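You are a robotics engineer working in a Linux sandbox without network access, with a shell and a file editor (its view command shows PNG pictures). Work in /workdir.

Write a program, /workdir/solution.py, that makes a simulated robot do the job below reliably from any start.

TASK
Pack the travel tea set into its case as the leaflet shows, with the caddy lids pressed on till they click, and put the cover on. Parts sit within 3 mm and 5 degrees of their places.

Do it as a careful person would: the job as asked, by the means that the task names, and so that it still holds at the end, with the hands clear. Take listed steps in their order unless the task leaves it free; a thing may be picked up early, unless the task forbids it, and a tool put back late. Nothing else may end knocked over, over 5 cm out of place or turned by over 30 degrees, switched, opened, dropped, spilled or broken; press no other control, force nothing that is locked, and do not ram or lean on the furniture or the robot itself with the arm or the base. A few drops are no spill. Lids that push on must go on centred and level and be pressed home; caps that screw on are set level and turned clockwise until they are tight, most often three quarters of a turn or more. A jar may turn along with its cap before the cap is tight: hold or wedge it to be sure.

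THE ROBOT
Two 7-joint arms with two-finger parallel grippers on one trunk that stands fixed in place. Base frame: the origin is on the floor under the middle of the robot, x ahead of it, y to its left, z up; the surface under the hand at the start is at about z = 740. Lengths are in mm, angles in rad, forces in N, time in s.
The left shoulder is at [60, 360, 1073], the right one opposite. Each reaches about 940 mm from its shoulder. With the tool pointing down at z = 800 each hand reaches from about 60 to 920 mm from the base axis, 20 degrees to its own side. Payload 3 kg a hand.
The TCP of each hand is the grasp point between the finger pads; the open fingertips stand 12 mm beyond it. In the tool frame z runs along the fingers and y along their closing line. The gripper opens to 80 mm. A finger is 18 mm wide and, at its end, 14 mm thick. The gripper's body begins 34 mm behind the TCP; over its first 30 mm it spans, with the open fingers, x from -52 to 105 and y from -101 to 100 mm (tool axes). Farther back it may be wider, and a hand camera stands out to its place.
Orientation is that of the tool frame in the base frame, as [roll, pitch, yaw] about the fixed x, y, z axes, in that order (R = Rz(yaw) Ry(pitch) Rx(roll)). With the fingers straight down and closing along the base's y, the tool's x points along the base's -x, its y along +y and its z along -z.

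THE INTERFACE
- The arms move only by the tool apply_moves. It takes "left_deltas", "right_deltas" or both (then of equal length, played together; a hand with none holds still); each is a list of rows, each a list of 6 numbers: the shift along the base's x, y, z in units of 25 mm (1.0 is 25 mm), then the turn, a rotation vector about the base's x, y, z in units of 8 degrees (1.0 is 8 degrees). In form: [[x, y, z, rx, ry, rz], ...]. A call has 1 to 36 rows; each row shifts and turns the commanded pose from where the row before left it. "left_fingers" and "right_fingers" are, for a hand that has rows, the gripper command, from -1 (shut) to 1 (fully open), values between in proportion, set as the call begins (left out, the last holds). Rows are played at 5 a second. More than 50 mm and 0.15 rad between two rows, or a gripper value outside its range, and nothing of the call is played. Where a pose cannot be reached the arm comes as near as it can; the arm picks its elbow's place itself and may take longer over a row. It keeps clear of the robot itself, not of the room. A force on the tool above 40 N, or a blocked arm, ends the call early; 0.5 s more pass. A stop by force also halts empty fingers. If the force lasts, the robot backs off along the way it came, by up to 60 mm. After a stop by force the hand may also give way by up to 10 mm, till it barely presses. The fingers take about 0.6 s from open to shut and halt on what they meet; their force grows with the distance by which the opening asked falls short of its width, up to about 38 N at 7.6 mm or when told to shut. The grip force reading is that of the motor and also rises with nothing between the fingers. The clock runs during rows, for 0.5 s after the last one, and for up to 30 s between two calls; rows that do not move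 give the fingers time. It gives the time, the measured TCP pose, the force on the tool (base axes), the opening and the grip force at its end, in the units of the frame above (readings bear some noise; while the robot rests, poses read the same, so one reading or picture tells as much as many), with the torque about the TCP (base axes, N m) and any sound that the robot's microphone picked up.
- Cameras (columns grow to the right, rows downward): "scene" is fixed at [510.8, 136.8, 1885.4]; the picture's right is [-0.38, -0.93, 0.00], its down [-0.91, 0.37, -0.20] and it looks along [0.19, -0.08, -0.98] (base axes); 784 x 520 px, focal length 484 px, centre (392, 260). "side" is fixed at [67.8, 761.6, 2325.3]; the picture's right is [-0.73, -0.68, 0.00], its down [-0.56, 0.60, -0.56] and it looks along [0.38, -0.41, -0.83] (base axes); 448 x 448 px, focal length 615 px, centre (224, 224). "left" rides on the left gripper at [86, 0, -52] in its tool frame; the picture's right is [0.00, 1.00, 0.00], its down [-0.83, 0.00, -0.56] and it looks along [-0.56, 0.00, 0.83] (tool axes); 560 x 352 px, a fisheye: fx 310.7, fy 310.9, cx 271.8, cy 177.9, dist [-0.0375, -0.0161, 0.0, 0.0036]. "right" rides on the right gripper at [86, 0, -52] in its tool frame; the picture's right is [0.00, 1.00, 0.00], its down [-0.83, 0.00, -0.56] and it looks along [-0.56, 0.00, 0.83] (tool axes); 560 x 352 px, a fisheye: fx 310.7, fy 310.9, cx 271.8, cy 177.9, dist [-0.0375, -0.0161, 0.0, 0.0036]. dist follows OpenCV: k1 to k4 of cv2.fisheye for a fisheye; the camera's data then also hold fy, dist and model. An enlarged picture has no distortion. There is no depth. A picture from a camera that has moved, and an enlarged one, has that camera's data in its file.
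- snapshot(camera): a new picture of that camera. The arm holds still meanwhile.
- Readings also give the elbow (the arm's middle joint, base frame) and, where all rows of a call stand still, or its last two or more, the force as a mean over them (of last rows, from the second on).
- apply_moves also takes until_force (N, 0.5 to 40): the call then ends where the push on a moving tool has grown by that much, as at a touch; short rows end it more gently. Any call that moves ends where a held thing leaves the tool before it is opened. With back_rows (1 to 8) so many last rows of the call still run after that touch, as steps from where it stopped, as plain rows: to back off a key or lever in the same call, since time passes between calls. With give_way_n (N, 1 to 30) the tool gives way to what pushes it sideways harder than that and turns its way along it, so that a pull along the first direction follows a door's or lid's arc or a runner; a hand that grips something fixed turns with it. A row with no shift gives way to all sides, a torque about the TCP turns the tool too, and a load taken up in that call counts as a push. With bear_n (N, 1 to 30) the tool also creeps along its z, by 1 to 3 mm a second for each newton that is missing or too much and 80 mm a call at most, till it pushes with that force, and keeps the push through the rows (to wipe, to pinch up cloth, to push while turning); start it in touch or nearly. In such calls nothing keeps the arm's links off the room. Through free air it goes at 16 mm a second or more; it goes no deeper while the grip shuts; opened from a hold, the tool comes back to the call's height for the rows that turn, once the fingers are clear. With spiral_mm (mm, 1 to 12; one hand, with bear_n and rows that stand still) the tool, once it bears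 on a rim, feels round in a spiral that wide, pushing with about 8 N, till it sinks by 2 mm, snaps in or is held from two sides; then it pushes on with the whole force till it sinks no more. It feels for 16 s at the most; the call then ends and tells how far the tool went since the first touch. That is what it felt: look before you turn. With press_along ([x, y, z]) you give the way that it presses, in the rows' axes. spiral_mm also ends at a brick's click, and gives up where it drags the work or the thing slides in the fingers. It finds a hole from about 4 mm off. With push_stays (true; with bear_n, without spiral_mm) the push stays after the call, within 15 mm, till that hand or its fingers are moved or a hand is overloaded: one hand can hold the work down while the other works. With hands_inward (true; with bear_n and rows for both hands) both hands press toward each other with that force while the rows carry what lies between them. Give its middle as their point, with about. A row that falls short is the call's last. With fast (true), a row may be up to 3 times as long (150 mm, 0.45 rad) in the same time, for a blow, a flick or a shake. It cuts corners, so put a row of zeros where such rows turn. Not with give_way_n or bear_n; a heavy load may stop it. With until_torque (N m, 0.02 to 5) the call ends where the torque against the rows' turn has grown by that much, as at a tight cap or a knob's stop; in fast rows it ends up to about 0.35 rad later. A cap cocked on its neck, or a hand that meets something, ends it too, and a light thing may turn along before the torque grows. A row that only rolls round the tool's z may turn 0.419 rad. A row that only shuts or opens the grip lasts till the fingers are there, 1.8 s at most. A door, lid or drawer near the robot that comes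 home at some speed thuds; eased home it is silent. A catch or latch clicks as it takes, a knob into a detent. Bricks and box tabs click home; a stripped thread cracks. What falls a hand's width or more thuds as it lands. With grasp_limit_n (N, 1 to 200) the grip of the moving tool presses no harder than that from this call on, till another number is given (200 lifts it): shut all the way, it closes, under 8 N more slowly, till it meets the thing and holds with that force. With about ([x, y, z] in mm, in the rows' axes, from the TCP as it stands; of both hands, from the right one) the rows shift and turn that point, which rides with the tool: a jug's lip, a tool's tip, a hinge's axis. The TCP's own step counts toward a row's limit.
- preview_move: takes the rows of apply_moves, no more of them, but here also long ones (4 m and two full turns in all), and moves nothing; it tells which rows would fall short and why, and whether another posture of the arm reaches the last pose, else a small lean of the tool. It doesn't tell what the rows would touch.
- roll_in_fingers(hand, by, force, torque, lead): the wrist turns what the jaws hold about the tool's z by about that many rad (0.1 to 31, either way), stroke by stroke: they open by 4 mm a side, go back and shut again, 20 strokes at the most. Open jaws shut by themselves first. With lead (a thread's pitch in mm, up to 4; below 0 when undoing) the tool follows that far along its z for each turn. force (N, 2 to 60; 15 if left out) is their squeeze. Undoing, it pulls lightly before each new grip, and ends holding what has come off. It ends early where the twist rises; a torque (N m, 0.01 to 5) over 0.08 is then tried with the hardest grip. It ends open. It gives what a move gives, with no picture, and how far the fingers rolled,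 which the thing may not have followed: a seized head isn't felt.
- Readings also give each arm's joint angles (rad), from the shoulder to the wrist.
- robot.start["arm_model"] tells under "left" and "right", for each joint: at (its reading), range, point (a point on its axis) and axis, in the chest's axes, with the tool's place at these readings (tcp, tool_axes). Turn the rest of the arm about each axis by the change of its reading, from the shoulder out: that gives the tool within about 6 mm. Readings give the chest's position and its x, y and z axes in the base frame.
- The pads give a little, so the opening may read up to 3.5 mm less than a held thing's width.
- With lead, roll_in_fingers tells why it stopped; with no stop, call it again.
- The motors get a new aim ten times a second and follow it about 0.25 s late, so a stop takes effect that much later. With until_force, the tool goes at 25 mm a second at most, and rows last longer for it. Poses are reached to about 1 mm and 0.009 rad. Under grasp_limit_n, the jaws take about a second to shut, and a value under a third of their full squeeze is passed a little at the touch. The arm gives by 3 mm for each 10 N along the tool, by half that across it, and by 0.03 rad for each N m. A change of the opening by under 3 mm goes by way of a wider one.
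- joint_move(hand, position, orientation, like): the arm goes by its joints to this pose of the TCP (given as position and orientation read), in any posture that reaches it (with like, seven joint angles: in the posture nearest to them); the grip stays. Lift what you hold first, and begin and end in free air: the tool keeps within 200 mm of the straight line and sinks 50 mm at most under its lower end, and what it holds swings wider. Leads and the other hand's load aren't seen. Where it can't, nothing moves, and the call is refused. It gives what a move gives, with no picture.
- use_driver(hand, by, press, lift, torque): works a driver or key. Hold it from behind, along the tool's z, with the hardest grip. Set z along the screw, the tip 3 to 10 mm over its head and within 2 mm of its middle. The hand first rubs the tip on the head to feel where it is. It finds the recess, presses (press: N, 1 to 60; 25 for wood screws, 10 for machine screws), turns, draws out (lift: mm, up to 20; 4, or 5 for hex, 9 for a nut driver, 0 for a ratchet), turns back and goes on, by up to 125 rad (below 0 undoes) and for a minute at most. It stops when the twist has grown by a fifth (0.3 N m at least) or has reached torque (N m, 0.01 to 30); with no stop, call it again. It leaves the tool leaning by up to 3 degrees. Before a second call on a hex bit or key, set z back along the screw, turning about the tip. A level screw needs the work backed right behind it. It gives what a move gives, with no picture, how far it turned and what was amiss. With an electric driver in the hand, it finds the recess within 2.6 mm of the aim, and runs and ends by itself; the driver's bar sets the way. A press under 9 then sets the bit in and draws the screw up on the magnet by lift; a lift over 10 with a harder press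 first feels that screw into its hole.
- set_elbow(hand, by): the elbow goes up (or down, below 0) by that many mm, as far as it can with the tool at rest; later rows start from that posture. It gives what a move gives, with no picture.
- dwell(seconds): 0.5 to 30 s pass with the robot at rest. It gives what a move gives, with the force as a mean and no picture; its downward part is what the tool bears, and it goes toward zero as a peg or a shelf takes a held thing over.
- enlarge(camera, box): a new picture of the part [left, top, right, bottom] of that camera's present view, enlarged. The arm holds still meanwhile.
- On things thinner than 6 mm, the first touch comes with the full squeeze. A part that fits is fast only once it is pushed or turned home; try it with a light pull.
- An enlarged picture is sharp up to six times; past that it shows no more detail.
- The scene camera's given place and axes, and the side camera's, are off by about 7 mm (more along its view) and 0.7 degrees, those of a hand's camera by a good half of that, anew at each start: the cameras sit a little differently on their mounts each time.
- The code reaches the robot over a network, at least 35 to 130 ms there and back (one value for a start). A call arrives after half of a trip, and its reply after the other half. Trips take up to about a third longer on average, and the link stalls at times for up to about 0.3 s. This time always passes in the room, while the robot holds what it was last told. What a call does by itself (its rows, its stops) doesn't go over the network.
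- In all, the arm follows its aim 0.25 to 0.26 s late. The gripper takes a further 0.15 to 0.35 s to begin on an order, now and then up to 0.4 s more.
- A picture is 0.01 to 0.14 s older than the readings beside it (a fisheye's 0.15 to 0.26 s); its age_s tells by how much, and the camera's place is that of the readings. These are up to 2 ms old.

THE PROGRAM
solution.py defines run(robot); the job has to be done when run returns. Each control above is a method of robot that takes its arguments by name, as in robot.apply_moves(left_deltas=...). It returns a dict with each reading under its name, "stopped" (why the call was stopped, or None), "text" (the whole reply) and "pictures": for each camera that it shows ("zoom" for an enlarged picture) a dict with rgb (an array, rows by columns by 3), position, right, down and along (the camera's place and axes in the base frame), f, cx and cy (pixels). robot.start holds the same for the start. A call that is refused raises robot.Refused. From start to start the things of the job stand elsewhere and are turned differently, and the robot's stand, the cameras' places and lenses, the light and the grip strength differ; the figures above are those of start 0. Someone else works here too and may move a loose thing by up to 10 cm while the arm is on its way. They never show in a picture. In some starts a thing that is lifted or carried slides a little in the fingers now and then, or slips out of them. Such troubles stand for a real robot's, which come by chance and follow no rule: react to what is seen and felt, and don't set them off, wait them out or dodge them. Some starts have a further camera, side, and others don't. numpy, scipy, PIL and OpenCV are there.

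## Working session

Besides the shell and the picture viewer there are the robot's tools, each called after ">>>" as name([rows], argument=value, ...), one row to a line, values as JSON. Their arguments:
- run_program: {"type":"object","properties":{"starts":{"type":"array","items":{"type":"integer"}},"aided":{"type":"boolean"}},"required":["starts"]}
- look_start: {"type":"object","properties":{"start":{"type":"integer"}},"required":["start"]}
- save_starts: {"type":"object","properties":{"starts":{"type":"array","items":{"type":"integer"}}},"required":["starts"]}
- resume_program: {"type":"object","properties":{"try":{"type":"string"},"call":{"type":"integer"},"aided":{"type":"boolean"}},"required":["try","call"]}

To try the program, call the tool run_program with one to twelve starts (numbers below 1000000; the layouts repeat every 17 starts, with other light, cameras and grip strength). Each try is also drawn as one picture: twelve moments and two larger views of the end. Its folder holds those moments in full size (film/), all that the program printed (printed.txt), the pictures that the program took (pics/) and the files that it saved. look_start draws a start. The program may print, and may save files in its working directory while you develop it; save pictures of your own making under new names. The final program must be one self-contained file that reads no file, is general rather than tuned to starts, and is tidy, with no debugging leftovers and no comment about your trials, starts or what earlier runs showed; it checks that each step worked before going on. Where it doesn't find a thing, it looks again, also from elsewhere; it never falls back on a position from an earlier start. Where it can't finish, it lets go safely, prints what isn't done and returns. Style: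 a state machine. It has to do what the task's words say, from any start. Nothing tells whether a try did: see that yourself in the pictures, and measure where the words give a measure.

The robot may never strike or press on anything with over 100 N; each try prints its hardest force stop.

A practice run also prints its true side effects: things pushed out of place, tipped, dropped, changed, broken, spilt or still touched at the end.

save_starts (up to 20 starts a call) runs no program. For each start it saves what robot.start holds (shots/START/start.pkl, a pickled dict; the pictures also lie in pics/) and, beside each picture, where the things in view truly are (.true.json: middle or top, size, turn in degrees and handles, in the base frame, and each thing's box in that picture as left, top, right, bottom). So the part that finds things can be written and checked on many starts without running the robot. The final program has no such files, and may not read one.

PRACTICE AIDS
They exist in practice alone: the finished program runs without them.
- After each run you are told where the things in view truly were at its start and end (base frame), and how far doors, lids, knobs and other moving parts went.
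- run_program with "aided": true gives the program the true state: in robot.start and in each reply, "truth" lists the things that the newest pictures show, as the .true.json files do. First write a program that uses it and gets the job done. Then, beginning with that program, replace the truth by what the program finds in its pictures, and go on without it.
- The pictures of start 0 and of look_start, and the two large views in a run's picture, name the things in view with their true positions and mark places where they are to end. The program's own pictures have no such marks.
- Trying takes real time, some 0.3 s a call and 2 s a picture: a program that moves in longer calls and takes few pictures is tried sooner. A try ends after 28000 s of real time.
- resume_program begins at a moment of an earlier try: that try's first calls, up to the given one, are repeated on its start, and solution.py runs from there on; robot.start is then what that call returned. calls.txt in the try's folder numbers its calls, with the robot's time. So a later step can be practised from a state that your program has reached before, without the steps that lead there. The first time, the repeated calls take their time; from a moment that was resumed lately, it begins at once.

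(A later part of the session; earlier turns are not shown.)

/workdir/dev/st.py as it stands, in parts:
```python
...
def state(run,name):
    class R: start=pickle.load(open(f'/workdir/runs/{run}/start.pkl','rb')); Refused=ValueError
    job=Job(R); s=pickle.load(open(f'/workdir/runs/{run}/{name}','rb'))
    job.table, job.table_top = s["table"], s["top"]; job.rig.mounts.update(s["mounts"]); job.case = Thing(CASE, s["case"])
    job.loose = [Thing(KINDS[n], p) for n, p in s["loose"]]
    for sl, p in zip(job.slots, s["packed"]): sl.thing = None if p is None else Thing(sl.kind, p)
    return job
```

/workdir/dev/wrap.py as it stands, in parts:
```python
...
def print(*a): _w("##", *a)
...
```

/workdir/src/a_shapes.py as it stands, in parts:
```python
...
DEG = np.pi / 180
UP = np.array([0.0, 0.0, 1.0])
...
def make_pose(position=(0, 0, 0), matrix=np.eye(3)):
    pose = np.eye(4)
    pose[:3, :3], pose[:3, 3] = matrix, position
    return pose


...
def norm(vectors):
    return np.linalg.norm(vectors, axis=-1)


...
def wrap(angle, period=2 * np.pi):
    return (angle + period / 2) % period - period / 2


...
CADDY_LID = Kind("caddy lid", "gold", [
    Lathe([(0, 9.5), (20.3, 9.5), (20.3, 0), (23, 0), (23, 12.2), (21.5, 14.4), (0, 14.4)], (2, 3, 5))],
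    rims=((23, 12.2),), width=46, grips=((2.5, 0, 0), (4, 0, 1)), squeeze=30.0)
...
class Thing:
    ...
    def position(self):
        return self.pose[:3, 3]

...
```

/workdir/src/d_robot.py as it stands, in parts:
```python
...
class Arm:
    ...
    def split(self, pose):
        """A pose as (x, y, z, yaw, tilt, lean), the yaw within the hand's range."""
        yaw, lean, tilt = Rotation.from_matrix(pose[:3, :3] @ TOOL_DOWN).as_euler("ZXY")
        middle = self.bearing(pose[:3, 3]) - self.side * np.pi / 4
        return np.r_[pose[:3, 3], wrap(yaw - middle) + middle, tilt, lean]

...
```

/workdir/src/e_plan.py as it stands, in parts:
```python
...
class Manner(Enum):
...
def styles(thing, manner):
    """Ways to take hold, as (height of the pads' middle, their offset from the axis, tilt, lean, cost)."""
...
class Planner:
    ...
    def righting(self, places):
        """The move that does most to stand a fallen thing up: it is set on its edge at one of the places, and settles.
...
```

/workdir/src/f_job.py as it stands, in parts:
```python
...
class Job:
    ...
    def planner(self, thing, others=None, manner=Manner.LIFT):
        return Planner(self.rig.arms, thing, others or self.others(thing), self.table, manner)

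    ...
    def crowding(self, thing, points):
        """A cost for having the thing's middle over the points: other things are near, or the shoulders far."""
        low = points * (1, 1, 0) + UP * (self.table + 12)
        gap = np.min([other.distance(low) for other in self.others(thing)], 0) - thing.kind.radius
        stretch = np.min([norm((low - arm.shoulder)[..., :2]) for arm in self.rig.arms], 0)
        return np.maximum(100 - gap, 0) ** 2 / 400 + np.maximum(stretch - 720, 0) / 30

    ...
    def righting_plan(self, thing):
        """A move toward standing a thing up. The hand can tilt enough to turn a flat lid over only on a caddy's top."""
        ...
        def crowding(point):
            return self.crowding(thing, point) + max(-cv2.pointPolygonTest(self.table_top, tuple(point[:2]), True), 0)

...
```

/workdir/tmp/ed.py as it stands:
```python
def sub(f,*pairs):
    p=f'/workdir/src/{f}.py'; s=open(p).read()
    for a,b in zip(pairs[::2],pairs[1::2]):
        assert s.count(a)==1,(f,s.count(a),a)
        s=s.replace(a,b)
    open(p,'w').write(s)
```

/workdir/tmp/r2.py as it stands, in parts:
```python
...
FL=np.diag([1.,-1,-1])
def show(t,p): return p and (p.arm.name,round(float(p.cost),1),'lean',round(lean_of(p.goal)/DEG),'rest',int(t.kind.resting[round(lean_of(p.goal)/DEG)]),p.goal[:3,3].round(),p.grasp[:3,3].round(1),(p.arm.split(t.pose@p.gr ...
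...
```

```bash
cd /workdir && for s in 159 160 161 162 164; do echo "=========== $s"; grep -E "^##|DROPPED|FOUND|  plan " runs/032_start$s/log.txt | grep -v "dropped on purpose" | sed -E 's/ grasp\[.*//; s/ cpu[0-9.]+//; s/caddy.lid/lid/' | cut -c1-150; done
```

```text
=========== 159
## calibrate: the right camera's views of the case do not agree
  plan right red caddy at[ 753.2 -276.8  740.3] to[ 740.8 -164.9  758.3] lean0>0 cost0.1 LIFT
## red caddy [0.3 0.7 0. ] 0.0 105.0 m0.83 
  plan right blue caddy at[ 724.2 -367.1  740.3] to[ 641.2 -159.6  758.3] lean0>0 cost0.2 LIFT
## blue caddy [-0.2 -1.  -0. ] 0.0 112.6 m0.84 
  plan right lid at[ 628.5 -382.   740.3] to[ 640.  -159.1  808.3] lean0>0 cost2.5 LIFT
  DROPPED lid 11 18
  FOUND e130_lid site[ 631.1 -245.3  747.5] -> [ 630.9 -244.5  746.8] lean180 m0.71
  plan right lid at[ 631.  -244.5  754. ] to[ 741.5 -165.2  831.7] lean180>180 cost1.0 LIFT
  FOUND e160_lid site[ 747.3 -170.5  780.3] -> [ 741.2 -165.7  823.2] lean178 m0.74
  plan right lid at[ 741.  -165.6  830.4] to[ 642.2 -385.   763.3] lean178>87 cost35.2 LIFT
## held f018_carry_lid m0.92 [ 1.3 -0.1  1.7] [-0.1 -2.4 -1.1]
  FOUND e190_lid site[ 605.9 -394.1  747.5] -> [ 605.9 -393.3  746.5] lean179 m0.73
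  plan right lid at[ 605.8 -393.5  753.7] to[ 741.5 -165.2  831.7] lean179>180 cost0.7 LIFT
  FOUND e219_lid site[ 749.6 -170.3  780.3] -> [ 743.2 -165.8  823.8] lean179 m0.70
  plan right lid at[ 743.2 -165.6  831. ] to[ 642.2 -385.   763.3] lean179>87 cost34.7 LIFT
  FOUND e250_lid site[ 604.9 -371.1  747.5] -> [ 604.7 -370.5  746.9] lean180 m0.79
  plan right lid at[ 604.7 -370.5  754.1] to[ 741.5 -165.2  831.7] lean180>180 cost0.7 LIFT
  FOUND e280_lid site[ 746.7 -169.9  780.3] -> [ 741.5 -164.9  823.6] lean178 m0.72
  plan right lid at[ 741.3 -164.8  830.8] to[ 642.2 -385.   763.3] lean178>87 cost35.3 LIFT
  FOUND e311_lid site[ 606.4 -377.   747.5] -> [ 606.2 -379.1  746.6] lean179 m0.71
  plan right lid at[ 606.2 -379.2  753.8] to[ 741.5 -165.2  831.7] lean179>180 cost0.7 LIFT
  FOUND e340_lid site[ 747.8 -169.9  780.3] -> [ 742.8 -165.   823.5] lean178 m0.73
  plan right lid at[ 742.7 -164.9  830.7] to[ 642.2 -385.   763.3] lean178>87 cost35.2 LIFT
  FOUND e371_lid site[ 606.9 -387.   747.5] -> [ 606.9 -389.1  746.7] lean179 m0.69
  plan right lid at[ 606.9 -389.2  753.9] to[ 741.5 -165.2  831.7] lean179>180 cost0.7 LIFT
=========== 160
  plan right blue caddy at[ 758.  -297.2  740.2] to[ 710.8 -154.1  758.2] lean0>0 cost0.1 LIFT
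## blue caddy [-0.4  0.3  0. ] 0.0 112.5 m0.85 
  plan right red caddy at[ 621.5 -191.2  740.2] to[ 809.9 -167.3  758.2] lean0>0 cost0.3 LIFT
## red caddy [-1.5  0.4  0. ] 0.0 97.5 m0.83 
  plan right lid at[ 680.4 -297.   740.2] to[ 711.2 -154.   808.2] lean0>0 cost1.4 LIFT
  DROPPED lid 9 14
  FOUND e094_lid site[ 700.3 -143.6  780.2] -> [ 709.8 -157.9  818.9] lean17 m0.74
  plan right lid at[ 710.7 -156.   812. ] to[ 711.1 -153.7  808.2] lean17>0 cost3.8 LIFT
  DROPPED lid 7 11
  FOUND e120_lid site[ 705.4 -156.2  780.2] -> [ 711.6 -153.5  816.7] lean1 m0.72
  plan right lid at[ 711.7 -153.5  809.5] to[ 711.1 -153.7  808.2] lean1>0 cost4.1 LIFT
  DROPPED lid 4 11
  FOUND e147_lid site[ 706.4 -157.6  780.2] -> [ 712.3 -153.8  816.3] lean1 m0.73
  plan right lid at[ 712.4 -153.8  809.1] to[ 711.2 -153.7  808.2] lean1>0 cost4.1 LIFT
  DROPPED lid 4 9
  FOUND e172_lid site[ 707.  -157.9  780.2] -> [ 712.5 -153.6  816.6] lean1 m0.74
  plan right lid at[ 712.6 -153.7  809.4] to[ 711.2 -153.7  808.2] lean1>0 cost4.1 LIFT
  DROPPED lid 5 9
  FOUND e199_lid site[ 707.  -157.9  780.2] -> [ 712.6 -153.9  816.7] lean1 m0.69
  plan right lid at[ 712.7 -153.9  809.5] to[ 711.2 -153.7  808.2] lean1>0 cost4.1 LIFT
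  DROPPED lid 4 10
  FOUND e225_lid site[ 705.4 -156.2  780.2] -> [ 712.3 -153.7  816.1] lean2 m0.73
  plan right lid at[ 712.5 -153.8  808.9] to[ 711.2 -153.7  808.2] lean2>0 cost4.2 LIFT
  DROPPED lid 3 10
  FOUND e251_lid site[ 706.1 -156.6  780.2] -> [ 712.5 -153.9  816.2] lean1 m0.74
  plan right lid at[ 712.7 -154.   809. ] to[ 711.2 -153.7  808.2] lean1>0 cost4.1 LIFT
  DROPPED lid 3 9
  FOUND e277_lid site[ 706.1 -156.6  780.2] -> [ 712.3 -153.5  816.4] lean1 m0.75
  plan right lid at[ 712.4 -153.5  809.2] to[ 711.2 -153.7  808.2] lean1>0 cost4.1 LIFT
  DROPPED lid 5 9
  FOUND e302_lid site[ 706.1 -156.6  780.2] -> [ 713.  -153.9  816.5] lean1 m0.74
  plan right lid at[ 713.1 -154.   809.3] to[ 711.2 -153.7  808.2] lean1>0 cost4.1 LIFT
  DROPPED lid 4 11
  FOUND e327_lid site[ 706.4 -157.6  780.2] -> [ 712.1 -153.8  816.6] lean1 m0.72
  plan right lid at[ 712.2 -153.8  809.4] to[ 711.2 -153.7  808.2] lean1>0 cost4.1 LIFT
  DROPPED lid 5 9
  FOUND e351_lid site[ 705.4 -156.2  780.2] -> [ 712.1 -153.9  816.3] lean1 m0.73
  plan right lid at[ 712.3 -153.9  809.1] to[ 711.2 -153.7  808.2] lean1>0 cost4.2 LIFT
## lid of the blue caddy [0.7 0.5 0. ] 0.0 22.5 m0.63 
  plan right lid at[ 656.7 -379.   740.2] to[ 810.6 -166.2  808.2] lean0>0 cost1.3 LIFT
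=========== 161
  plan right red caddy at[ 739.1 -282.2  740.3] to[ 772.  -160.7  758.3] lean0>0 cost0.1 LIFT
## red caddy [0.1 0.8 0. ] 0.0 97.4 m0.82 
  plan right blue caddy at[ 744.7 -387.1  740.3] to[ 672.5 -168.4  758.3] lean0>0 cost0.2 LIFT
## blue caddy [-1.  -0.3  0. ] 0.0 105.1 m0.84 
  plan right lid at[ 672.2 -363.4  740.3] to[ 671.7 -166.9  808.3] lean0>0 cost1.9 LIFT
  DROPPED lid 11 16
  FOUND e103_lid site[ 672.4 -165.6  780.3] -> [ 672.1 -166.8  816.8] lean2 m0.81
  plan right lid at[ 672.3 -166.9  809.6] to[ 672.  -166.8  808.3] lean2>0 cost4.6 LIFT
  DROPPED lid 2 6
  FOUND e130_lid site[ 672.7 -166.3  780.3] -> [ 671.6 -167.2  816.4] lean2 m0.82
  plan left lid at[ 671.8 -167.3  809.2] to[ 672.  -166.9  808.3] lean2>0 cost3.8 LIFT
  DROPPED lid 2 6
  FOUND e162_lid site[ 672.7 -166.3  780.3] -> [ 672.  -167.5  816.6] lean2 m0.82
  plan right lid at[ 672.2 -167.5  809.4] to[ 672.  -166.9  808.3] lean2>0 cost4.4 LIFT
  DROPPED lid 6 12
  FOUND e190_lid site[ 673.8 -166.7  780.3] -> [ 672.1 -167.3  816.7] lean2 m0.82
  plan right lid at[ 672.3 -167.4  809.5] to[ 672.  -166.9  808.3] lean2>0 cost3.9 LIFT
  DROPPED lid 2 6
  FOUND e217_lid site[ 673.2 -165.2  780.3] -> [ 673.1 -166.8  816.6] lean2 m0.78
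  plan right lid at[ 673.4 -166.9  809.4] to[ 672.  -166.8  808.3] lean2>0 cost4.6 LIFT
  DROPPED lid 2 6
  FOUND e245_lid site[ 674.8 -167.1  780.3] -> [ 674.  -168.1  816.7] lean2 m0.80
  plan right lid at[ 674.2 -168.1  809.5] to[ 671.9 -166.9  808.3] lean2>0 cost4.7 LIFT
  DROPPED lid 2 6
  FOUND e272_lid site[ 674.8 -167.1  780.3] -> [ 674.  -168.   816.8] lean2 m0.83
  plan right lid at[ 674.2 -168.   809.6] to[ 671.9 -166.9  808.3] lean2>0 cost4.7 LIFT
  DROPPED lid 3 7
  FOUND e300_lid site[ 664.4 -172.6  780.3] -> [ 674.5 -172.8  819.9] lean20 m0.72
  plan right lid at[ 674.1 -170.4  813.1] to[ 671.9 -166.9  808.3] lean20>0 cost3.9 LIFT
  DROPPED lid 3 11
  FOUND e329_lid site[ 674.  -167.4  780.3] -> [ 673.8 -168.6  817. ] lean2 m0.82
  plan right lid at[ 674.  -168.6  809.8] to[ 671.9 -166.9  808.3] lean2>0 cost4.9 LIFT
  DROPPED lid 2 6
  FOUND e358_lid site[ 671.9 -166.9  838.3] -> None
  plan right lid at[ 649.1 -272.9  740.3] to[ 671.9 -166.9  808.3] lean0>0 cost2.5 LIFT
## lid of the blue caddy [ 0.3  1.7 -0. ] 0.0 97.5 m0.85 
## choose: the lid of the red caddy is not in sight
=========== 162
  plan right blue caddy at[ 722.6 -362.9  740.4] to[ 711.2 -169.8  758.4] lean0>0 cost0.2 LIFT
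## blue caddy [ 0.  -0.5  0. ] 0.0 97.5 m0.85 
  plan right red caddy at[ 747.9 -275.6  740.4] to[ 810.4 -160.   758.4] lean0>0 cost0.2 LIFT
## red caddy [ 0.3 -0.1  0. ] 0.0 90.0 m0.77 
  plan right lid at[ 645.  -369.4  740.4] to[ 710.8 -170.2  808.4] lean0>0 cost1.9 LIFT
  DROPPED lid 10 17
  FOUND e102_lid site[ 662.1 -247.1  747.6] -> [ 662.8 -249.   747.2] lean179 m0.73
  plan right lid at[ 662.9 -248.9  754.4] to[ 710.6 -169.8  831.8] lean179>180 cost0.7 LIFT
  FOUND e131_lid site[ 726.7 -172.3  780.4] -> [ 710.8 -170.9  823.7] lean179 m0.62
  plan right lid at[ 710.9 -170.7  830.8] to[ 738.6 -303.8  763.4] lean179>85 cost36.2 LIFT
  FOUND e161_lid site[ 715.5 -328.9  747.6] -> [ 715.4 -328.4  746.6] lean179 m0.68
  plan right lid at[ 715.5 -328.3  753.8] to[ 710.6 -169.8  831.8] lean179>180 cost0.7 LIFT
  FOUND e189_lid site[ 726.3 -171.2  780.4] -> [ 711.5 -169.5  823.4] lean179 m0.69
  plan right lid at[ 711.4 -169.4  830.6] to[ 738.6 -303.8  763.4] lean179>85 cost36.7 LIFT
  FOUND e218_lid site[ 723.8 -337.2  747.6] -> [ 724.6 -339.3  746.6] lean179 m0.70
  plan right lid at[ 724.5 -339.3  753.8] to[ 710.6 -169.8  831.8] lean179>180 cost0.7 LIFT
  FOUND e249_lid site[ 724.2 -172.   780.4] -> [ 709.3 -170.7  823.7] lean179 m0.70
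  plan right lid at[ 709.2 -170.5  830.9] to[ 738.6 -303.8  763.4] lean179>85 cost36.2 LIFT
  FOUND e277_lid site[ 710.  -328.5  747.6] -> [ 710.7 -330.8  746.6] lean179 m0.72
  plan right lid at[ 710.7 -330.6  753.8] to[ 710.6 -169.8  831.8] lean179>180 cost0.7 LIFT
  FOUND e304_lid site[ 728.7 -171.5  780.4] -> [ 711.3 -168.9  823.8] lean179 m0.70
  plan right lid at[ 711.4 -169.   831. ] to[ 738.6 -303.8  763.4] lean179>85 cost36.4 LIFT
  FOUND e331_lid site[ 722.  -342.   747.6] -> [ 721.5 -341.5  746.8] lean179 m0.65
  plan right lid at[ 721.7 -341.5  754. ] to[ 710.6 -169.8  831.8] lean179>180 cost0.7 LIFT
  FOUND e359_lid site[ 727.  -171.5  780.4] -> [ 710.6 -169.8  823.7] lean178 m0.65
  plan right lid at[ 710.5 -169.6  830.9] to[ 738.6 -303.8  763.3] lean178>85 cost36.2 LIFT
## held f042_carry_lid m0.82 [0.9 0.3 4.5] [ 1.8 -1.2 -1.2]
=========== 164
  plan right blue caddy at[ 724.8 -365.6  740.4] to[ 710.4 -166.4  758.4] lean0>0 cost0.2 LIFT
## blue caddy [-0.2  0.1  0. ] 0.0 105.0 m0.77 
  plan right red caddy at[ 728.7 -269.2  740.4] to[ 810.1 -169.4  758.4] lean0>0 cost0.2 LIFT
## red caddy [0.2 0.5 0. ] 0.0 97.5 m0.79 
  plan right lid at[ 660.9 -250.   740.4] to[ 710.3 -166.2  808.4] lean0>0 cost2.4 LIFT
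  DROPPED lid 4 12
  FOUND e104_lid site[ 667.7 -241.   747.6] -> [ 668.3 -241.5  747.1] lean2 m0.71
  plan right lid at[ 668.3 -241.5  740.4] to[ 710.4 -166.1  808.4] lean0>0 cost2.1 LIFT
  DROPPED lid 11 15
  FOUND e131_lid site[ 700.2 -166.5  780.4] -> [ 710.7 -166.2  816.5] lean1 m0.74
  plan right lid at[ 710.7 -166.2  809.3] to[ 710.4 -166.1  808.4] lean1>0 cost4.3 LIFT
  DROPPED lid 4 11
  FOUND e159_lid site[ 700.2 -166.5  780.4] -> [ 710.4 -166.4  816.5] lean1 m0.73
  plan right lid at[ 710.5 -166.4  809.3] to[ 710.4 -166.1  808.4] lean1>0 cost3.7 LIFT
  DROPPED lid 2 6
  FOUND e186_lid site[ 700.2 -166.5  780.4] -> [ 710.2 -166.4  816.3] lean2 m0.77
  plan right lid at[ 710.4 -166.4  809.1] to[ 710.4 -166.1  808.4] lean2>0 cost4.3 LIFT
  DROPPED lid 6 12
  FOUND e214_lid site[ 699.8 -165.9  780.4] -> [ 710.1 -166.2  816.4] lean2 m0.79
  plan right lid at[ 710.4 -166.2  809.2] to[ 710.4 -166.1  808.4] lean2>0 cost3.9 LIFT
  DROPPED lid 2 6
  FOUND e242_lid site[ 701.5 -167.5  780.4] -> [ 711.2 -166.4  816.6] lean2 m0.77
  plan right lid at[ 711.5 -166.5  809.4] to[ 710.4 -166.1  808.4] lean2>0 cost4.3 LIFT
  DROPPED lid 6 11
  FOUND e269_lid site[ 701.8 -166.5  780.4] -> [ 711.6 -166.5  816.8] lean2 m0.75
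  plan right lid at[ 711.8 -166.6  809.6] to[ 710.4 -166.1  808.4] lean2>0 cost4.3 LIFT
  DROPPED lid 7 11
  FOUND e297_lid site[ 701.5 -167.5  780.4] -> [ 711.5 -165.8  816.4] lean1 m0.77
  plan right lid at[ 711.6 -165.9  809.2] to[ 710.4 -166.1  808.4] lean1>0 cost4.3 LIFT
  DROPPED lid 3 11
  FOUND e324_lid site[ 701.5 -167.5  780.4] -> [ 711.2 -166.2  816.7] lean2 m0.75
  plan right lid at[ 711.5 -166.2  809.5] to[ 710.4 -166.1  808.4] lean2>0 cost4.3 LIFT
  DROPPED lid 6 12
  FOUND e353_lid site[ 701.2 -166.8  780.4] -> [ 711.1 -167.   816.7] lean1 m0.71
  plan right lid at[ 711.3 -167.   809.5] to[ 710.4 -166.1  808.4] lean1>0 cost4.3 LIFT
## lid of the blue caddy [ 0.3 -0.2  0. ] 0.0 -120.0 m0.69 
  plan right lid at[ 626.7 -383.4  740.4] to[ 810.4 -169.2  808.4] lean0>0 cost2.2 LIFT
## lid of the red caddy [ 0.8  1.1 -0. ] 0.0 135.0 m0.60 
## Not done: scoop, lower cup 1, lower cup 2, lower cup 3, upper cup 1, upper cup 2, upper cup 3, pitcher, teapot, strainer, infuser, teapot lid, cove
```

```bash
cd /workdir && cat dev/st.py tmp/r3.py; ls runs/032_start159/s*.pkl runs/032_start162/s*.pkl | tr '\n' ' '
```

```text
# job from a state pickle
exec(open('/workdir/dev/lib.py').read())
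def state(run,name):
    class R: start=pickle.load(open(f'/workdir/runs/{run}/start.pkl','rb')); Refused=ValueError
    job=Job(R); s=pickle.load(open(f'/workdir/runs/{run}/{name}','rb'))
    job.table, job.table_top = s["table"], s["top"]; job.rig.mounts.update(s["mounts"]); job.case = Thing(CASE, s["case"])
    job.loose = [Thing(KINDS[n], p) for n, p in s["loose"]]
    for sl, p in zip(job.slots, s["packed"]): sl.thing = None if p is None else Thing(sl.kind, p)
    return job
exec(open('/workdir/tmp/r2.py').read().split("for run in")[0])
for run in ['029_start122','029_start123','029_start124','029_start125','029_start127','029_start129','029_start130','029_start131','029_start132']:
    job=st(run,9); print(run,job.case.position.round(),round(yaw_of(job.case.pose)/DEG))
    lid=next(t for t in job.loose if t.kind is CADDY_LID); job.loose.remove(lid)
    t=Thing(CADDY_LID,make_pose(lid.position+UP*14.4,FL)); job.loose.append(t); p=job.righting_plan(t); job.loose.remove(t); print('    table',show(t,p))
    for s in job.slots[7:9]:
        t=Thing(CADDY_LID,make_pose(s.thing.position+UP*(59+14.4),FL)); job.loose.append(t); t0=time.time(); p=job.righting_plan(t); job.loose.remove(t)
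        print('   ',s.name,show(t,p),round(time.time()-t0,1))
runs/032_start159/s065_survey.pkl runs/032_start159/s088_verify.pkl runs/032_start159/s102_verify.pkl runs/032_start159/s112_recover.pkl runs/032_start159/s113_survey.pkl runs/032_start159/s143_survey.pkl runs/032_start159/s173_survey.pkl runs/032_start159/s202_survey.pkl runs/032_start159/s233_survey.pkl runs/032_start159/s263_survey.pkl runs/032_start159/s294_survey.pkl runs/032_start159/s323_survey.pkl runs/032_start159/s354_survey.pkl runs/032_start159/s384_survey.pkl runs/032_start159/start.pkl runs/032_start162/s035_survey.pkl runs/032_start162/s059_verify.pkl runs/032_start162/s073_verify.pkl runs/032_start162/s085_recover.pkl runs/032_start162/s086_survey.pkl runs/032_start162/s115_survey.pkl runs/032_start162/s145_survey.pkl runs/032_start162/s173_survey.pkl runs/032_start162/s202_survey.pkl runs/032_start162/s233_survey.pkl runs/032_start162/s261_survey.pkl runs/032_start162/s288_survey.pkl runs/032_start162/s315_survey.pkl runs/032_start162/s343_survey.pkl runs/032_start162/s371_survey.pkl runs/032_start162/start.pkl 
```

```bash
cd /workdir && cat tmp/r2.py | head -30; cat dev/lib.py | head -20; cat > tmp/r5.py <<'E'
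exec(open('/workdir/tmp/r2.py').read().split("for run in")[0])
cases=[(state('032_start159','s113_survey.pkl'),'159'),(state('032_start162','s086_survey.pkl'),'162')]
for job,n in cases:
    lid=max((t for t in job.loose if t.kind is CADDY_LID),key=lambda t:t.position[2]); job.loose.remove(lid)
    print(n,job.case.position.round())
    for s in job.slots[7:9]:
        t=Thing(CADDY_LID,make_pose(s.thing.position+UP*(58+14.4),FL)); job.loose.append(t); t0=time.time(); p=job.righting_plan(t)
        print('   ',s.name,show(t,p),round(time.time()-t0,1))
        pl=job.planner(t); ways=styles(t,Manner.LIFT)
        for arm,(pick,room) in pl.picks.items():
            pr=pl.prices+pick.min(1); ok=np.isfinite(pr)
            print('      ',arm.name,[(int(round(wrap(ways[i,2]+np.pi)/DEG)),round(ways[i,0]),round(pr[i],1)) for i in np.flatnonzero(ok) if abs(wrap(ways[i,2]+np.pi))>50*DEG])
        job.loose.remove(t)
E
python tmp/r5.py
```

```text
exec(open('/workdir/dev/st.py').read())
import glob
FL=np.diag([1.,-1,-1])
def show(t,p): return p and (p.arm.name,round(float(p.cost),1),'lean',round(lean_of(p.goal)/DEG),'rest',int(t.kind.resting[round(lean_of(p.goal)/DEG)]),p.goal[:3,3].round(),p.grasp[:3,3].round(1),(p.arm.split(t.pose@p.grasp)[3:]/DEG).round(),(p.arm.split(p.goal@p.grasp)[3:]/DEG).round())
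def st(run,n):
    for f in sorted(glob.glob(f'/workdir/runs/{run}/s*_verify.pkl')):
        job=state(run,os.path.basename(f))
        if len(job.packed())>=n: return job
for run in ['029_start122','029_start123','029_start124','029_start125','029_start129','029_start130']:
    job=st(run,9); print(run,job.case.position.round(),round(yaw_of(job.case.pose)/DEG))
    lid=next(t for t in job.loose if t.kind is CADDY_LID); job.loose.remove(lid)
    for s in job.slots[7:9]:
        t=Thing(CADDY_LID,make_pose(s.thing.position+UP*(59+14.4),FL)); job.loose.append(t); p=job.righting_plan(t); job.loose.remove(t)
        print('   ',s.name,show(t,p))
job=st('029_start122',13)
for k in (STRAINER,INFUSER,TEAPOT_LID,CUP,PITCHER):
    print(k.name,sorted(set(k.resting.tolist())))
    for lean in sorted(set(k.resting.tolist()))[1:]:
      for x,y in ((800,-330),(880,-400)):
        R=rot(np.array([0,lean*DEG,0])); t=Thing(k,make_pose((x,y,0),R)); t.pose=shifted(t.pose,UP*(job.table-t.skin()[:,2].min()))
        keep=job.loose; job.loose=[o for o in keep if o.kind is COVER]+[t]; p=job.righting_plan(t); job.loose=keep
        print('   ',lean,x,y,show(t,p))
# fit viewer: python dev/fv.py OUT COLS SIZE files...   (overlay of 'after' pose; red=before)
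import sys,pickle,os,glob,time
exec(''.join(open(f).read() for f in sorted(glob.glob('/workdir/src/*.py'))))
np.set_printoptions(precision=2,suppress=True,linewidth=170)
KINDS={k.name:k for k in list(globals().values()) if isinstance(k,Kind)}
def load(f):
    d=pickle.load(open(f,'rb')); views=[]
    for data,axes,eye,bl in d['views']:
        v=View(dict(data,rgb=cv2.imdecode(data['rgb'],1)),np.zeros(6),[Thing(Kind('f','b',[Block(a,b)]),p) for a,b,p in bl]); v.axes,v.eye=axes,eye; views.append(v)
    return d,views,[Thing(KINDS[n],p) for n,p in d['others']]
def draw(v,things,others,size,crop=True,label=''):
    im=v.data['rgb']; pp=np.vstack([v.project(t.skin()) for t,_ in things]); lo=np.clip(pp.min(0)-25,0,v.size-30) if crop else np.zeros(2); hi=np.clip(pp.max(0)+25,lo+20,v.size) if crop else v.size
    k=size/(hi-lo).max(); out=cv2.warpAffine(im,np.array([[k,0,-k*lo[0]],[0,k,-k*lo[1]]]),(size,size),flags=cv2.INTER_CUBIC)
    for t,c in things:
        for p in v.outline(t,others)[1]: cv2.circle(out,tuple(np.rint((p-lo)*k).astype(int)),1,c,-1)
    cv2.putText(out,label,(3,12),0,.4,(255,255,0)); return out
def grid(ims,cols,out):
    ims=ims+[ims[0]*0]*(-len(ims)%cols); cv2.imwrite(out,np.vstack([np.hstack(ims[i:i+cols]) for i in range(0,len(ims),cols)])[...,::-1])
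import ast
NAMES={'small teapot':TEAPOT,'tall infuser':INFUSER,'small teapot lid':TEAPOT_LID,'tea pitcher':PITCHER,'shallow strainer':STRAINER,'tasting cup':CUP,'red tea caddy':RED_CADDY,'blue tea caddy':BLUE_CADDY,'tea scoop':SCOOP,'case cover':COVER}
159 [697. -60. 740.]
    blue caddy ('right', 35.3, 'lean', 85, 'rest', 91, array([ 642., -385.,  763.]), array([ 0.4,  2.7, -1.3]), array([ 98., -65.,   0.]), array([-0., 30.,  0.])) 0.7
       left [(55, 0, np.float64(4.9)), (65, 0, np.float64(5.2)), (-65, 0, np.float64(5.8)), (-55, 0, np.float64(5.5)), (55, 12, np.float64(7.3)), (65, 12, np.float64(7.8)), (-55, 12, np.float64(7.9)), (55, 16, np.float64(9.6)), (65, 16, np.float64(10.9)), (-55, 16, np.float64(10.1)), (55, -4, np.float64(6.2)), (65, -4, np.float64(7.5)), (-65, -4, np.float64(8.1)), (-55, -4, np.float64(6.8)), (55, -9, np.float64(9.0)), (65, -9, np.float64(10.3)), (-65, -9, np.float64(10.9)), (-55, -9, np.float64(9.6)), (55, -10, np.float64(9.8)), (65, -10, np.float64(11.1)), (-65, -10, np.float64(11.7)), (-55, -10, np.float64(10.4)), (55, -12, np.float64(10.7)), (65, -12, np.float64(12.0)), (-65, -12, np.float64(12.6)), (-55, -12, np.float64(10.6))]
       right [(55, 0, np.float64(4.6)), (65, 0, np.float64(4.9)), (-65, 0, np.float64(5.3)), (-55, 0, np.float64(5.0)), (55, 12, np.float64(7.0)), (65, 12, np.float64(7.2)), (-55, 12, np.float64(7.3)), (55, 16, np.float64(9.3)), (65, 16, np.float64(10.5)), (-55, 16, np.float64(9.7)), (55, -4, np.float64(5.9)), (65, -4, np.float64(7.2)), (-65, -4, np.float64(7.5)), (-55, -4, np.float64(6.2)), (55, -9, np.float64(8.7)), (65, -9, np.float64(10.0)), (-65, -9, np.float64(10.4)), (-55, -9, np.float64(9.1)), (55, -10, np.float64(9.6)), (65, -10, np.float64(10.8)), (-65, -10, np.float64(11.2)), (-55, -10, np.float64(9.9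)), (55, -12, np.float64(10.4)), (65, -12, np.float64(11.7)), (-65, -12, np.float64(12.1)), (-55, -12, np.float64(10.8))]
    red caddy ('right', 35.2, 'lean', 85, 'rest', 91, array([ 642., -385.,  763.]), array([ 0. ,  2.7, -1.3]), array([ 90., -65.,   0.]), array([-0., 30.,  0.])) 0.5
       left [(55, 0, np.float64(9.6)), (55, 12, np.float64(12.0)), (55, -4, np.float64(7.7)), (55, -9, np.float64(10.5)), (55, -10, np.float64(11.3)), (55, -12, np.float64(12.1)), (-55, -12, np.float64(11.4))]
       right [(55, 0, np.float64(4.7)), (65, 0, np.float64(4.9)), (-65, 0, np.float64(5.2)), (-55, 0, np.float64(4.9)), (55, 12, np.float64(5.8)), (65, 12, np.float64(7.7)), (-55, 12, np.float64(6.0)), (55, 16, np.float64(8.8)), (65, 16, np.float64(10.0)), (-55, 16, np.float64(8.2)), (55, -4, np.float64(6.0)), (65, -4, np.float64(7.2)), (-65, -4, np.float64(7.4)), (-55, -4, np.float64(6.2)), (55, -9, np.float64(8.8)), (65, -9, np.float64(10.0)), (-65, -9, np.float64(10.3)), (-55, -9, np.float64(9.0)), (55, -10, np.float64(9.6)), (65, -10, np.float64(10.9)), (-65, -10, np.float64(11.1)), (-55, -10, np.float64(9.8)), (55, -12, np.float64(10.5)), (65, -12, np.float64(11.7)), (-65, -12, np.float64(12.0)), (-55, -12, np.float64(10.7))]
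162 [751. -63. 740.]
    blue caddy ('right', 35.4, 'lean', 85, 'rest', 91, array([ 666., -281.,  763.]), array([ 0. ,  2.7, -1.3]), array([ 90., -65.,   0.]), array([30., 30.,  0.])) 0.6
       left [(55, 0, np.float64(5.7)), (65, 0, np.float64(7.4)), (-65, 0, np.float64(7.1)), (-55, 0, np.float64(5.6)), (55, 12, np.float64(8.2)), (65, 12, np.float64(11.4)), (-55, 12, np.float64(8.1)), (55, 16, np.float64(10.5)), (65, 16, np.float64(13.7)), (-55, 16, np.float64(10.4)), (55, -4, np.float64(7.0)), (65, -4, np.float64(9.5)), (-65, -4, np.float64(9.2)), (-55, -4, np.float64(6.9)), (55, -9, np.float64(9.8)), (65, -9, np.float64(12.2)), (-65, -9, np.float64(11.9)), (-55, -9, np.float64(9.7)), (55, -10, np.float64(10.6)), (65, -10, np.float64(13.0)), (-65, -10, np.float64(12.7)), (-55, -10, np.float64(10.5)), (55, -12, np.float64(11.5)), (65, -12, np.float64(13.8)), (-65, -12, np.float64(13.5)), (-55, -12, np.float64(11.0))]
       right [(55, 0, np.float64(4.7)), (65, 0, np.float64(4.9)), (-65, 0, np.float64(5.2)), (-55, 0, np.float64(4.9)), (55, 12, np.float64(7.0)), (65, 12, np.float64(7.0)), (-55, 12, np.float64(7.3)), (55, 16, np.float64(9.3)), (65, 16, np.float64(10.5)), (-55, 16, np.float64(9.6)), (55, -4, np.float64(5.9)), (65, -4, np.float64(7.2)), (-65, -4, np.float64(7.5)), (-55, -4, np.float64(6.2)), (55, -9, np.float64(8.8)), (65, -9, np.float64(10.0)), (-65, -9, np.float64(10.3)), (-55, -9, np.float64(9.0)), (55, -10, np.float64(9.6)), (65, -10, np.float64(10.9)), (-65, -10, np.float64(11.1)), (-55, -10, np.float64(9.9)), (55, -12, np.float64(10.5)), (65, -12, np.float64(11.7)), (-65, -12, np.float64(12.0)), (-55, -12, np.float64(10.7))]
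    red caddy ('right', 36.1, 'lean', 87, 'rest', 91, array([ 666., -289.,  763.]), array([-0.3,  2.1, -2.1]), array([ 82., -45.,   0.]), array([-30.,  48.,   0.])) 0.4
       left [(55, -4, np.float64(11.3)), (55, -9, np.float64(13.8)), (55, -10, np.float64(14.5)), (55, -12, np.float64(15.3)), (-55, -12, np.float64(14.0))]
       right [(55, 0, np.float64(4.9)), (65, 0, np.float64(5.2)), (-65, 0, np.float64(7.7)), (-55, 0, np.float64(5.1)), (55, 12, np.float64(6.0)), (65, 12, np.float64(9.3)), (-55, 12, np.float64(7.4)), (55, 16, np.float64(10.4)), (65, 16, np.float64(11.6)), (55, -4, np.float64(6.2)), (65, -4, np.float64(7.4)), (-65, -4, np.float64(8.0)), (-55, -4, np.float64(6.1)), (55, -9, np.float64(9.0)), (65, -9, np.float64(10.3)), (-65, -9, np.float64(10.8)), (-55, -9, np.float64(9.0)), (55, -10, np.float64(9.9)), (65, -10, np.float64(11.1)), (-65, -10, np.float64(11.7)), (-55, -10, np.float64(9.8)), (55, -12, np.float64(10.7)), (65, -12, np.float64(12.0)), (-65, -12, np.float64(12.5)), (-55, -12, np.float64(10.7))]
```

```bash
cd /workdir/tmp && python - <<'E'
from ed import sub
sub("f_job", """        for place in places[np.argsort(self.crowding(thing, places) + np.arange(len(places)) / 100)[:40]]:
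            if all(norm(place - other) > 70 for other in chosen):
                chosen.append(place)
        return self.planner(thing).righting(np.array(chosen[:3]))
""", """        costs = self.crowding(thing, places) + np.arange(len(places)) / 100
        for i in np.argsort(costs):
            if len(chosen) < 10 and costs[i] < costs.min() + 12 and all(norm(places[i] - places[chosen]) > 60):
                chosen.append(i)
        return self.planner(thing).righting(places[chosen], costs[chosen] - costs.min())
""")
sub("e_plan", """    def righting(self, places):
""", """    def righting(self, places, penalties):
""", """                costs += (places[:, 2:] - self.table) / 2
""", """                costs += penalties[:, None]
""", """        kind, plans, places = self.thing.kind, [], np.vstack([places, places + UP * 10])
""", """        kind, plans = self.thing.kind, []
        places, penalties = np.vstack([places, places + UP * 10]), np.r_[penalties, penalties + 5]
""")
E
cd .. && sed -i '/pl=job.planner(t)/,/arm.name,\[/d' tmp/r5.py && python tmp/r5.py && python tmp/r3.py
```

```text
159 [697. -60. 740.]
    blue caddy ('right', 23.0, 'lean', 55, 'rest', 0, array([ 785., -441.,  769.]), array([ 0.4,  2.7, -1.3]), array([ 98., -65.,   0.]), array([-90.,  60.,  -0.])) 0.9
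    red caddy ('right', 22.6, 'lean', 55, 'rest', 0, array([ 785., -441.,  769.]), array([ 0. ,  2.7, -1.3]), array([ 90., -65.,   0.]), array([-90.,  60.,  -0.])) 0.6
162 [751. -63. 740.]
    blue caddy ('right', 36.4, 'lean', 85, 'rest', 91, array([ 739., -304.,  763.]), array([ 0. ,  2.7, -1.3]), array([ 90., -65.,   0.]), array([60., 30.,  0.])) 0.6
    red caddy ('right', 38.9, 'lean', 85, 'rest', 91, array([ 739., -304.,  763.]), array([-1. ,  2.5, -1.3]), array([ 68., -65.,   0.]), array([60., 30.,  0.])) 0.4
029_start122 [766. -67. 740.] -96
    table ('right', 0.7, 'lean', 180, 'rest', 180, array([ 706., -163.,  832.]), array([ 0.2, -0.1, -3. ]), array([30.,  5.,  0.]), array([45.,  5.,  0.]))
    blue caddy ('right', 16.8, 'lean', 55, 'rest', 0, array([ 660., -404.,  769.]), array([ 0. ,  2.7, -1.3]), array([ 90., -65.,   0.]), array([90., 60., -0.])) 0.6
    red caddy ('right', 16.8, 'lean', 55, 'rest', 0, array([ 660., -404.,  769.]), array([-0.4,  2.7, -1.3]), array([ 82., -65.,   0.]), array([90., 60., -0.])) 0.4
029_start123 [785. -56. 740.] -86
    table ('right', 0.7, 'lean', 180, 'rest', 180, array([ 743., -161.,  832.]), array([ 0.2, -0.1, -3. ]), array([30.,  5.,  0.]), array([45.,  5.,  0.]))
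    blue caddy ('right', 17.6, 'lean', 55, 'rest', 0, array([ 685., -441.,  769.]), array([ 1. ,  2.5, -1.3]), array([113., -65.,   0.]), array([-90.,  60.,   0.])) 0.6
    red caddy ('right', 17.3, 'lean', 55, 'rest', 0, array([ 685., -441.,  769.]), array([-0.4,  2.7, -1.3]), array([ 82., -65.,   0.]), array([-90.,  60.,  -0.])) 0.4
029_start124 [771. -59. 740.] -82
    table ('right', 0.7, 'lean', 180, 'rest', 180, array([ 736., -167.,  832.]), array([ 0.2, -0.1, -3. ]), array([30.,  5.,  0.]), array([45.,  5.,  0.]))
    blue caddy ('right', 16.8, 'lean', 55, 'rest', 0, array([ 685., -404.,  769.]), array([ 0. ,  2.7, -1.3]), array([ 90., -65.,   0.]), array([90., 60., -0.])) 0.6
    red caddy ('right', 35.5, 'lean', 83, 'rest', 91, array([ 691., -406.,  763.]), array([-0.3,  2.4, -1.7]), array([ 82., -55.,   0.]), array([30., 42.,  0.])) 0.4
029_start125 [751. -69. 740.] -94
    table ('right', 0.7, 'lean', 180, 'rest', 180, array([ 694., -168.,  832.]), array([ 0.2, -0.2, -3. ]), array([38.,  5.,  0.]), array([45.,  5.,  0.]))
    blue caddy ('right', 17.2, 'lean', 55, 'rest', 0, array([ 735., -466.,  769.]), array([ 0. ,  2.7, -1.3]), array([ 90., -65.,   0.]), array([-90.,  60.,  -0.])) 0.6
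    red caddy ('right', 17.9, 'lean', 55, 'rest', 0, array([ 735., -466.,  769.]), array([-0.7,  2.6, -1.3]), array([ 75., -65.,   0.]), array([-90.,  60.,  -0.])) 0.5
029_start127 [715. -61. 740.] -86
    table ('right', 0.7, 'lean', 180, 'rest', 180, array([ 772., -159.,  832.]), array([ 0.2, -0.2, -3. ]), array([38.,  5.,  0.]), array([52.,  5.,  0.]))
    blue caddy ('right', 17.5, 'lean', 55, 'rest', 0, array([ 685., -416.,  769.]), array([ 1. ,  2.5, -1.3]), array([112., -65.,   0.]), array([-90.,  60.,   0.])) 0.5
    red caddy ('right', 17.3, 'lean', 55, 'rest', 0, array([ 685., -416.,  769.]), array([-0.4,  2.7, -1.3]), array([ 82., -65.,   0.]), array([-90.,  60.,  -0.])) 0.4
029_start129 [785. -75. 740.] -93
    table ('right', 0.7, 'lean', 180, 'rest', 180, array([ 731., -174.,  832.]), array([ 0.2, -0.2, -3. ]), array([38.,  5.,  0.]), array([45.,  5.,  0.]))
    blue caddy ('left', 20.4, 'lean', 55, 'rest', 0, array([657., 185., 769.]), array([-2.7,  0. , -1.3]), array([ -0., -65.,   0.]), array([-120.,   60.,    0.])) 0.5
    red caddy ('right', 41.3, 'lean', 85, 'rest', 91, array([ 714., -466.,  763.]), array([-1.4, -2.4, -1.3]), array([120.,  65.,   0.]), array([120., -30.,   0.])) 0.4
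029_start130 [763. -65. 740.] -91
    table ('right', 0.7, 'lean', 180, 'rest', 180, array([ 712., -167.,  832.]), array([ 0.2, -0.1, -3. ]), array([30.,  5.,  0.]), array([52.,  5.,  0.]))
    blue caddy ('right', 16.7, 'lean', 55, 'rest', 0, array([ 638., -380.,  769.]), array([ 0. ,  2.7, -1.3]), array([ 90., -65.,   0.]), array([60., 60., -0.])) 0.5
    red caddy ('right', 16.8, 'lean', 55, 'rest', 0, array([ 660., -404.,  769.]), array([-0.4,  2.7, -1.3]), array([ 83., -65.,   0.]), array([90., 60., -0.])) 0.4
029_start131 [758. -60. 740.] -94
    table ('right', 0.7, 'lean', 180, 'rest', 180, array([ 702., -159.,  832.]), array([ 0.2, -0.2, -3. ]), array([38.,  5.,  0.]), array([45.,  5.,  0.]))
    blue caddy ('left', 18.2, 'lean', 55, 'rest', 0, array([663., 220., 769.]), array([-2.5,  1. , -1.3]), array([ 22., -65.,  -0.]), array([60., 60.,  0.])) 0.6
    red caddy ('right', 20.4, 'lean', 55, 'rest', 0, array([654., 215., 769.]), array([-0.7,  2.6, -1.3]), array([ 75., -65.,   0.]), array([180.,  60.,   0.])) 0.5
029_start132 [723. -63. 740.] -82
    table ('right', 0.7, 'lean', 180, 'rest', 180, array([ 687., -171.,  832.]), array([ 0.2, -0.1, -3. ]), array([30.,  5.,  0.]), array([52.,  5.,  0.]))
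    blue caddy ('right', 17.2, 'lean', 55, 'rest', 0, array([ 685., -441.,  769.]), array([ 0. ,  2.7, -1.3]), array([ 90., -65.,   0.]), array([-90.,  60.,  -0.])) 0.6
    red caddy ('right', 17.5, 'lean', 55, 'rest', 0, array([ 685., -441.,  769.]), array([-0.4,  2.7, -1.3]), array([ 82., -65.,   0.]), array([-90.,  60.,  -0.])) 0.5
```

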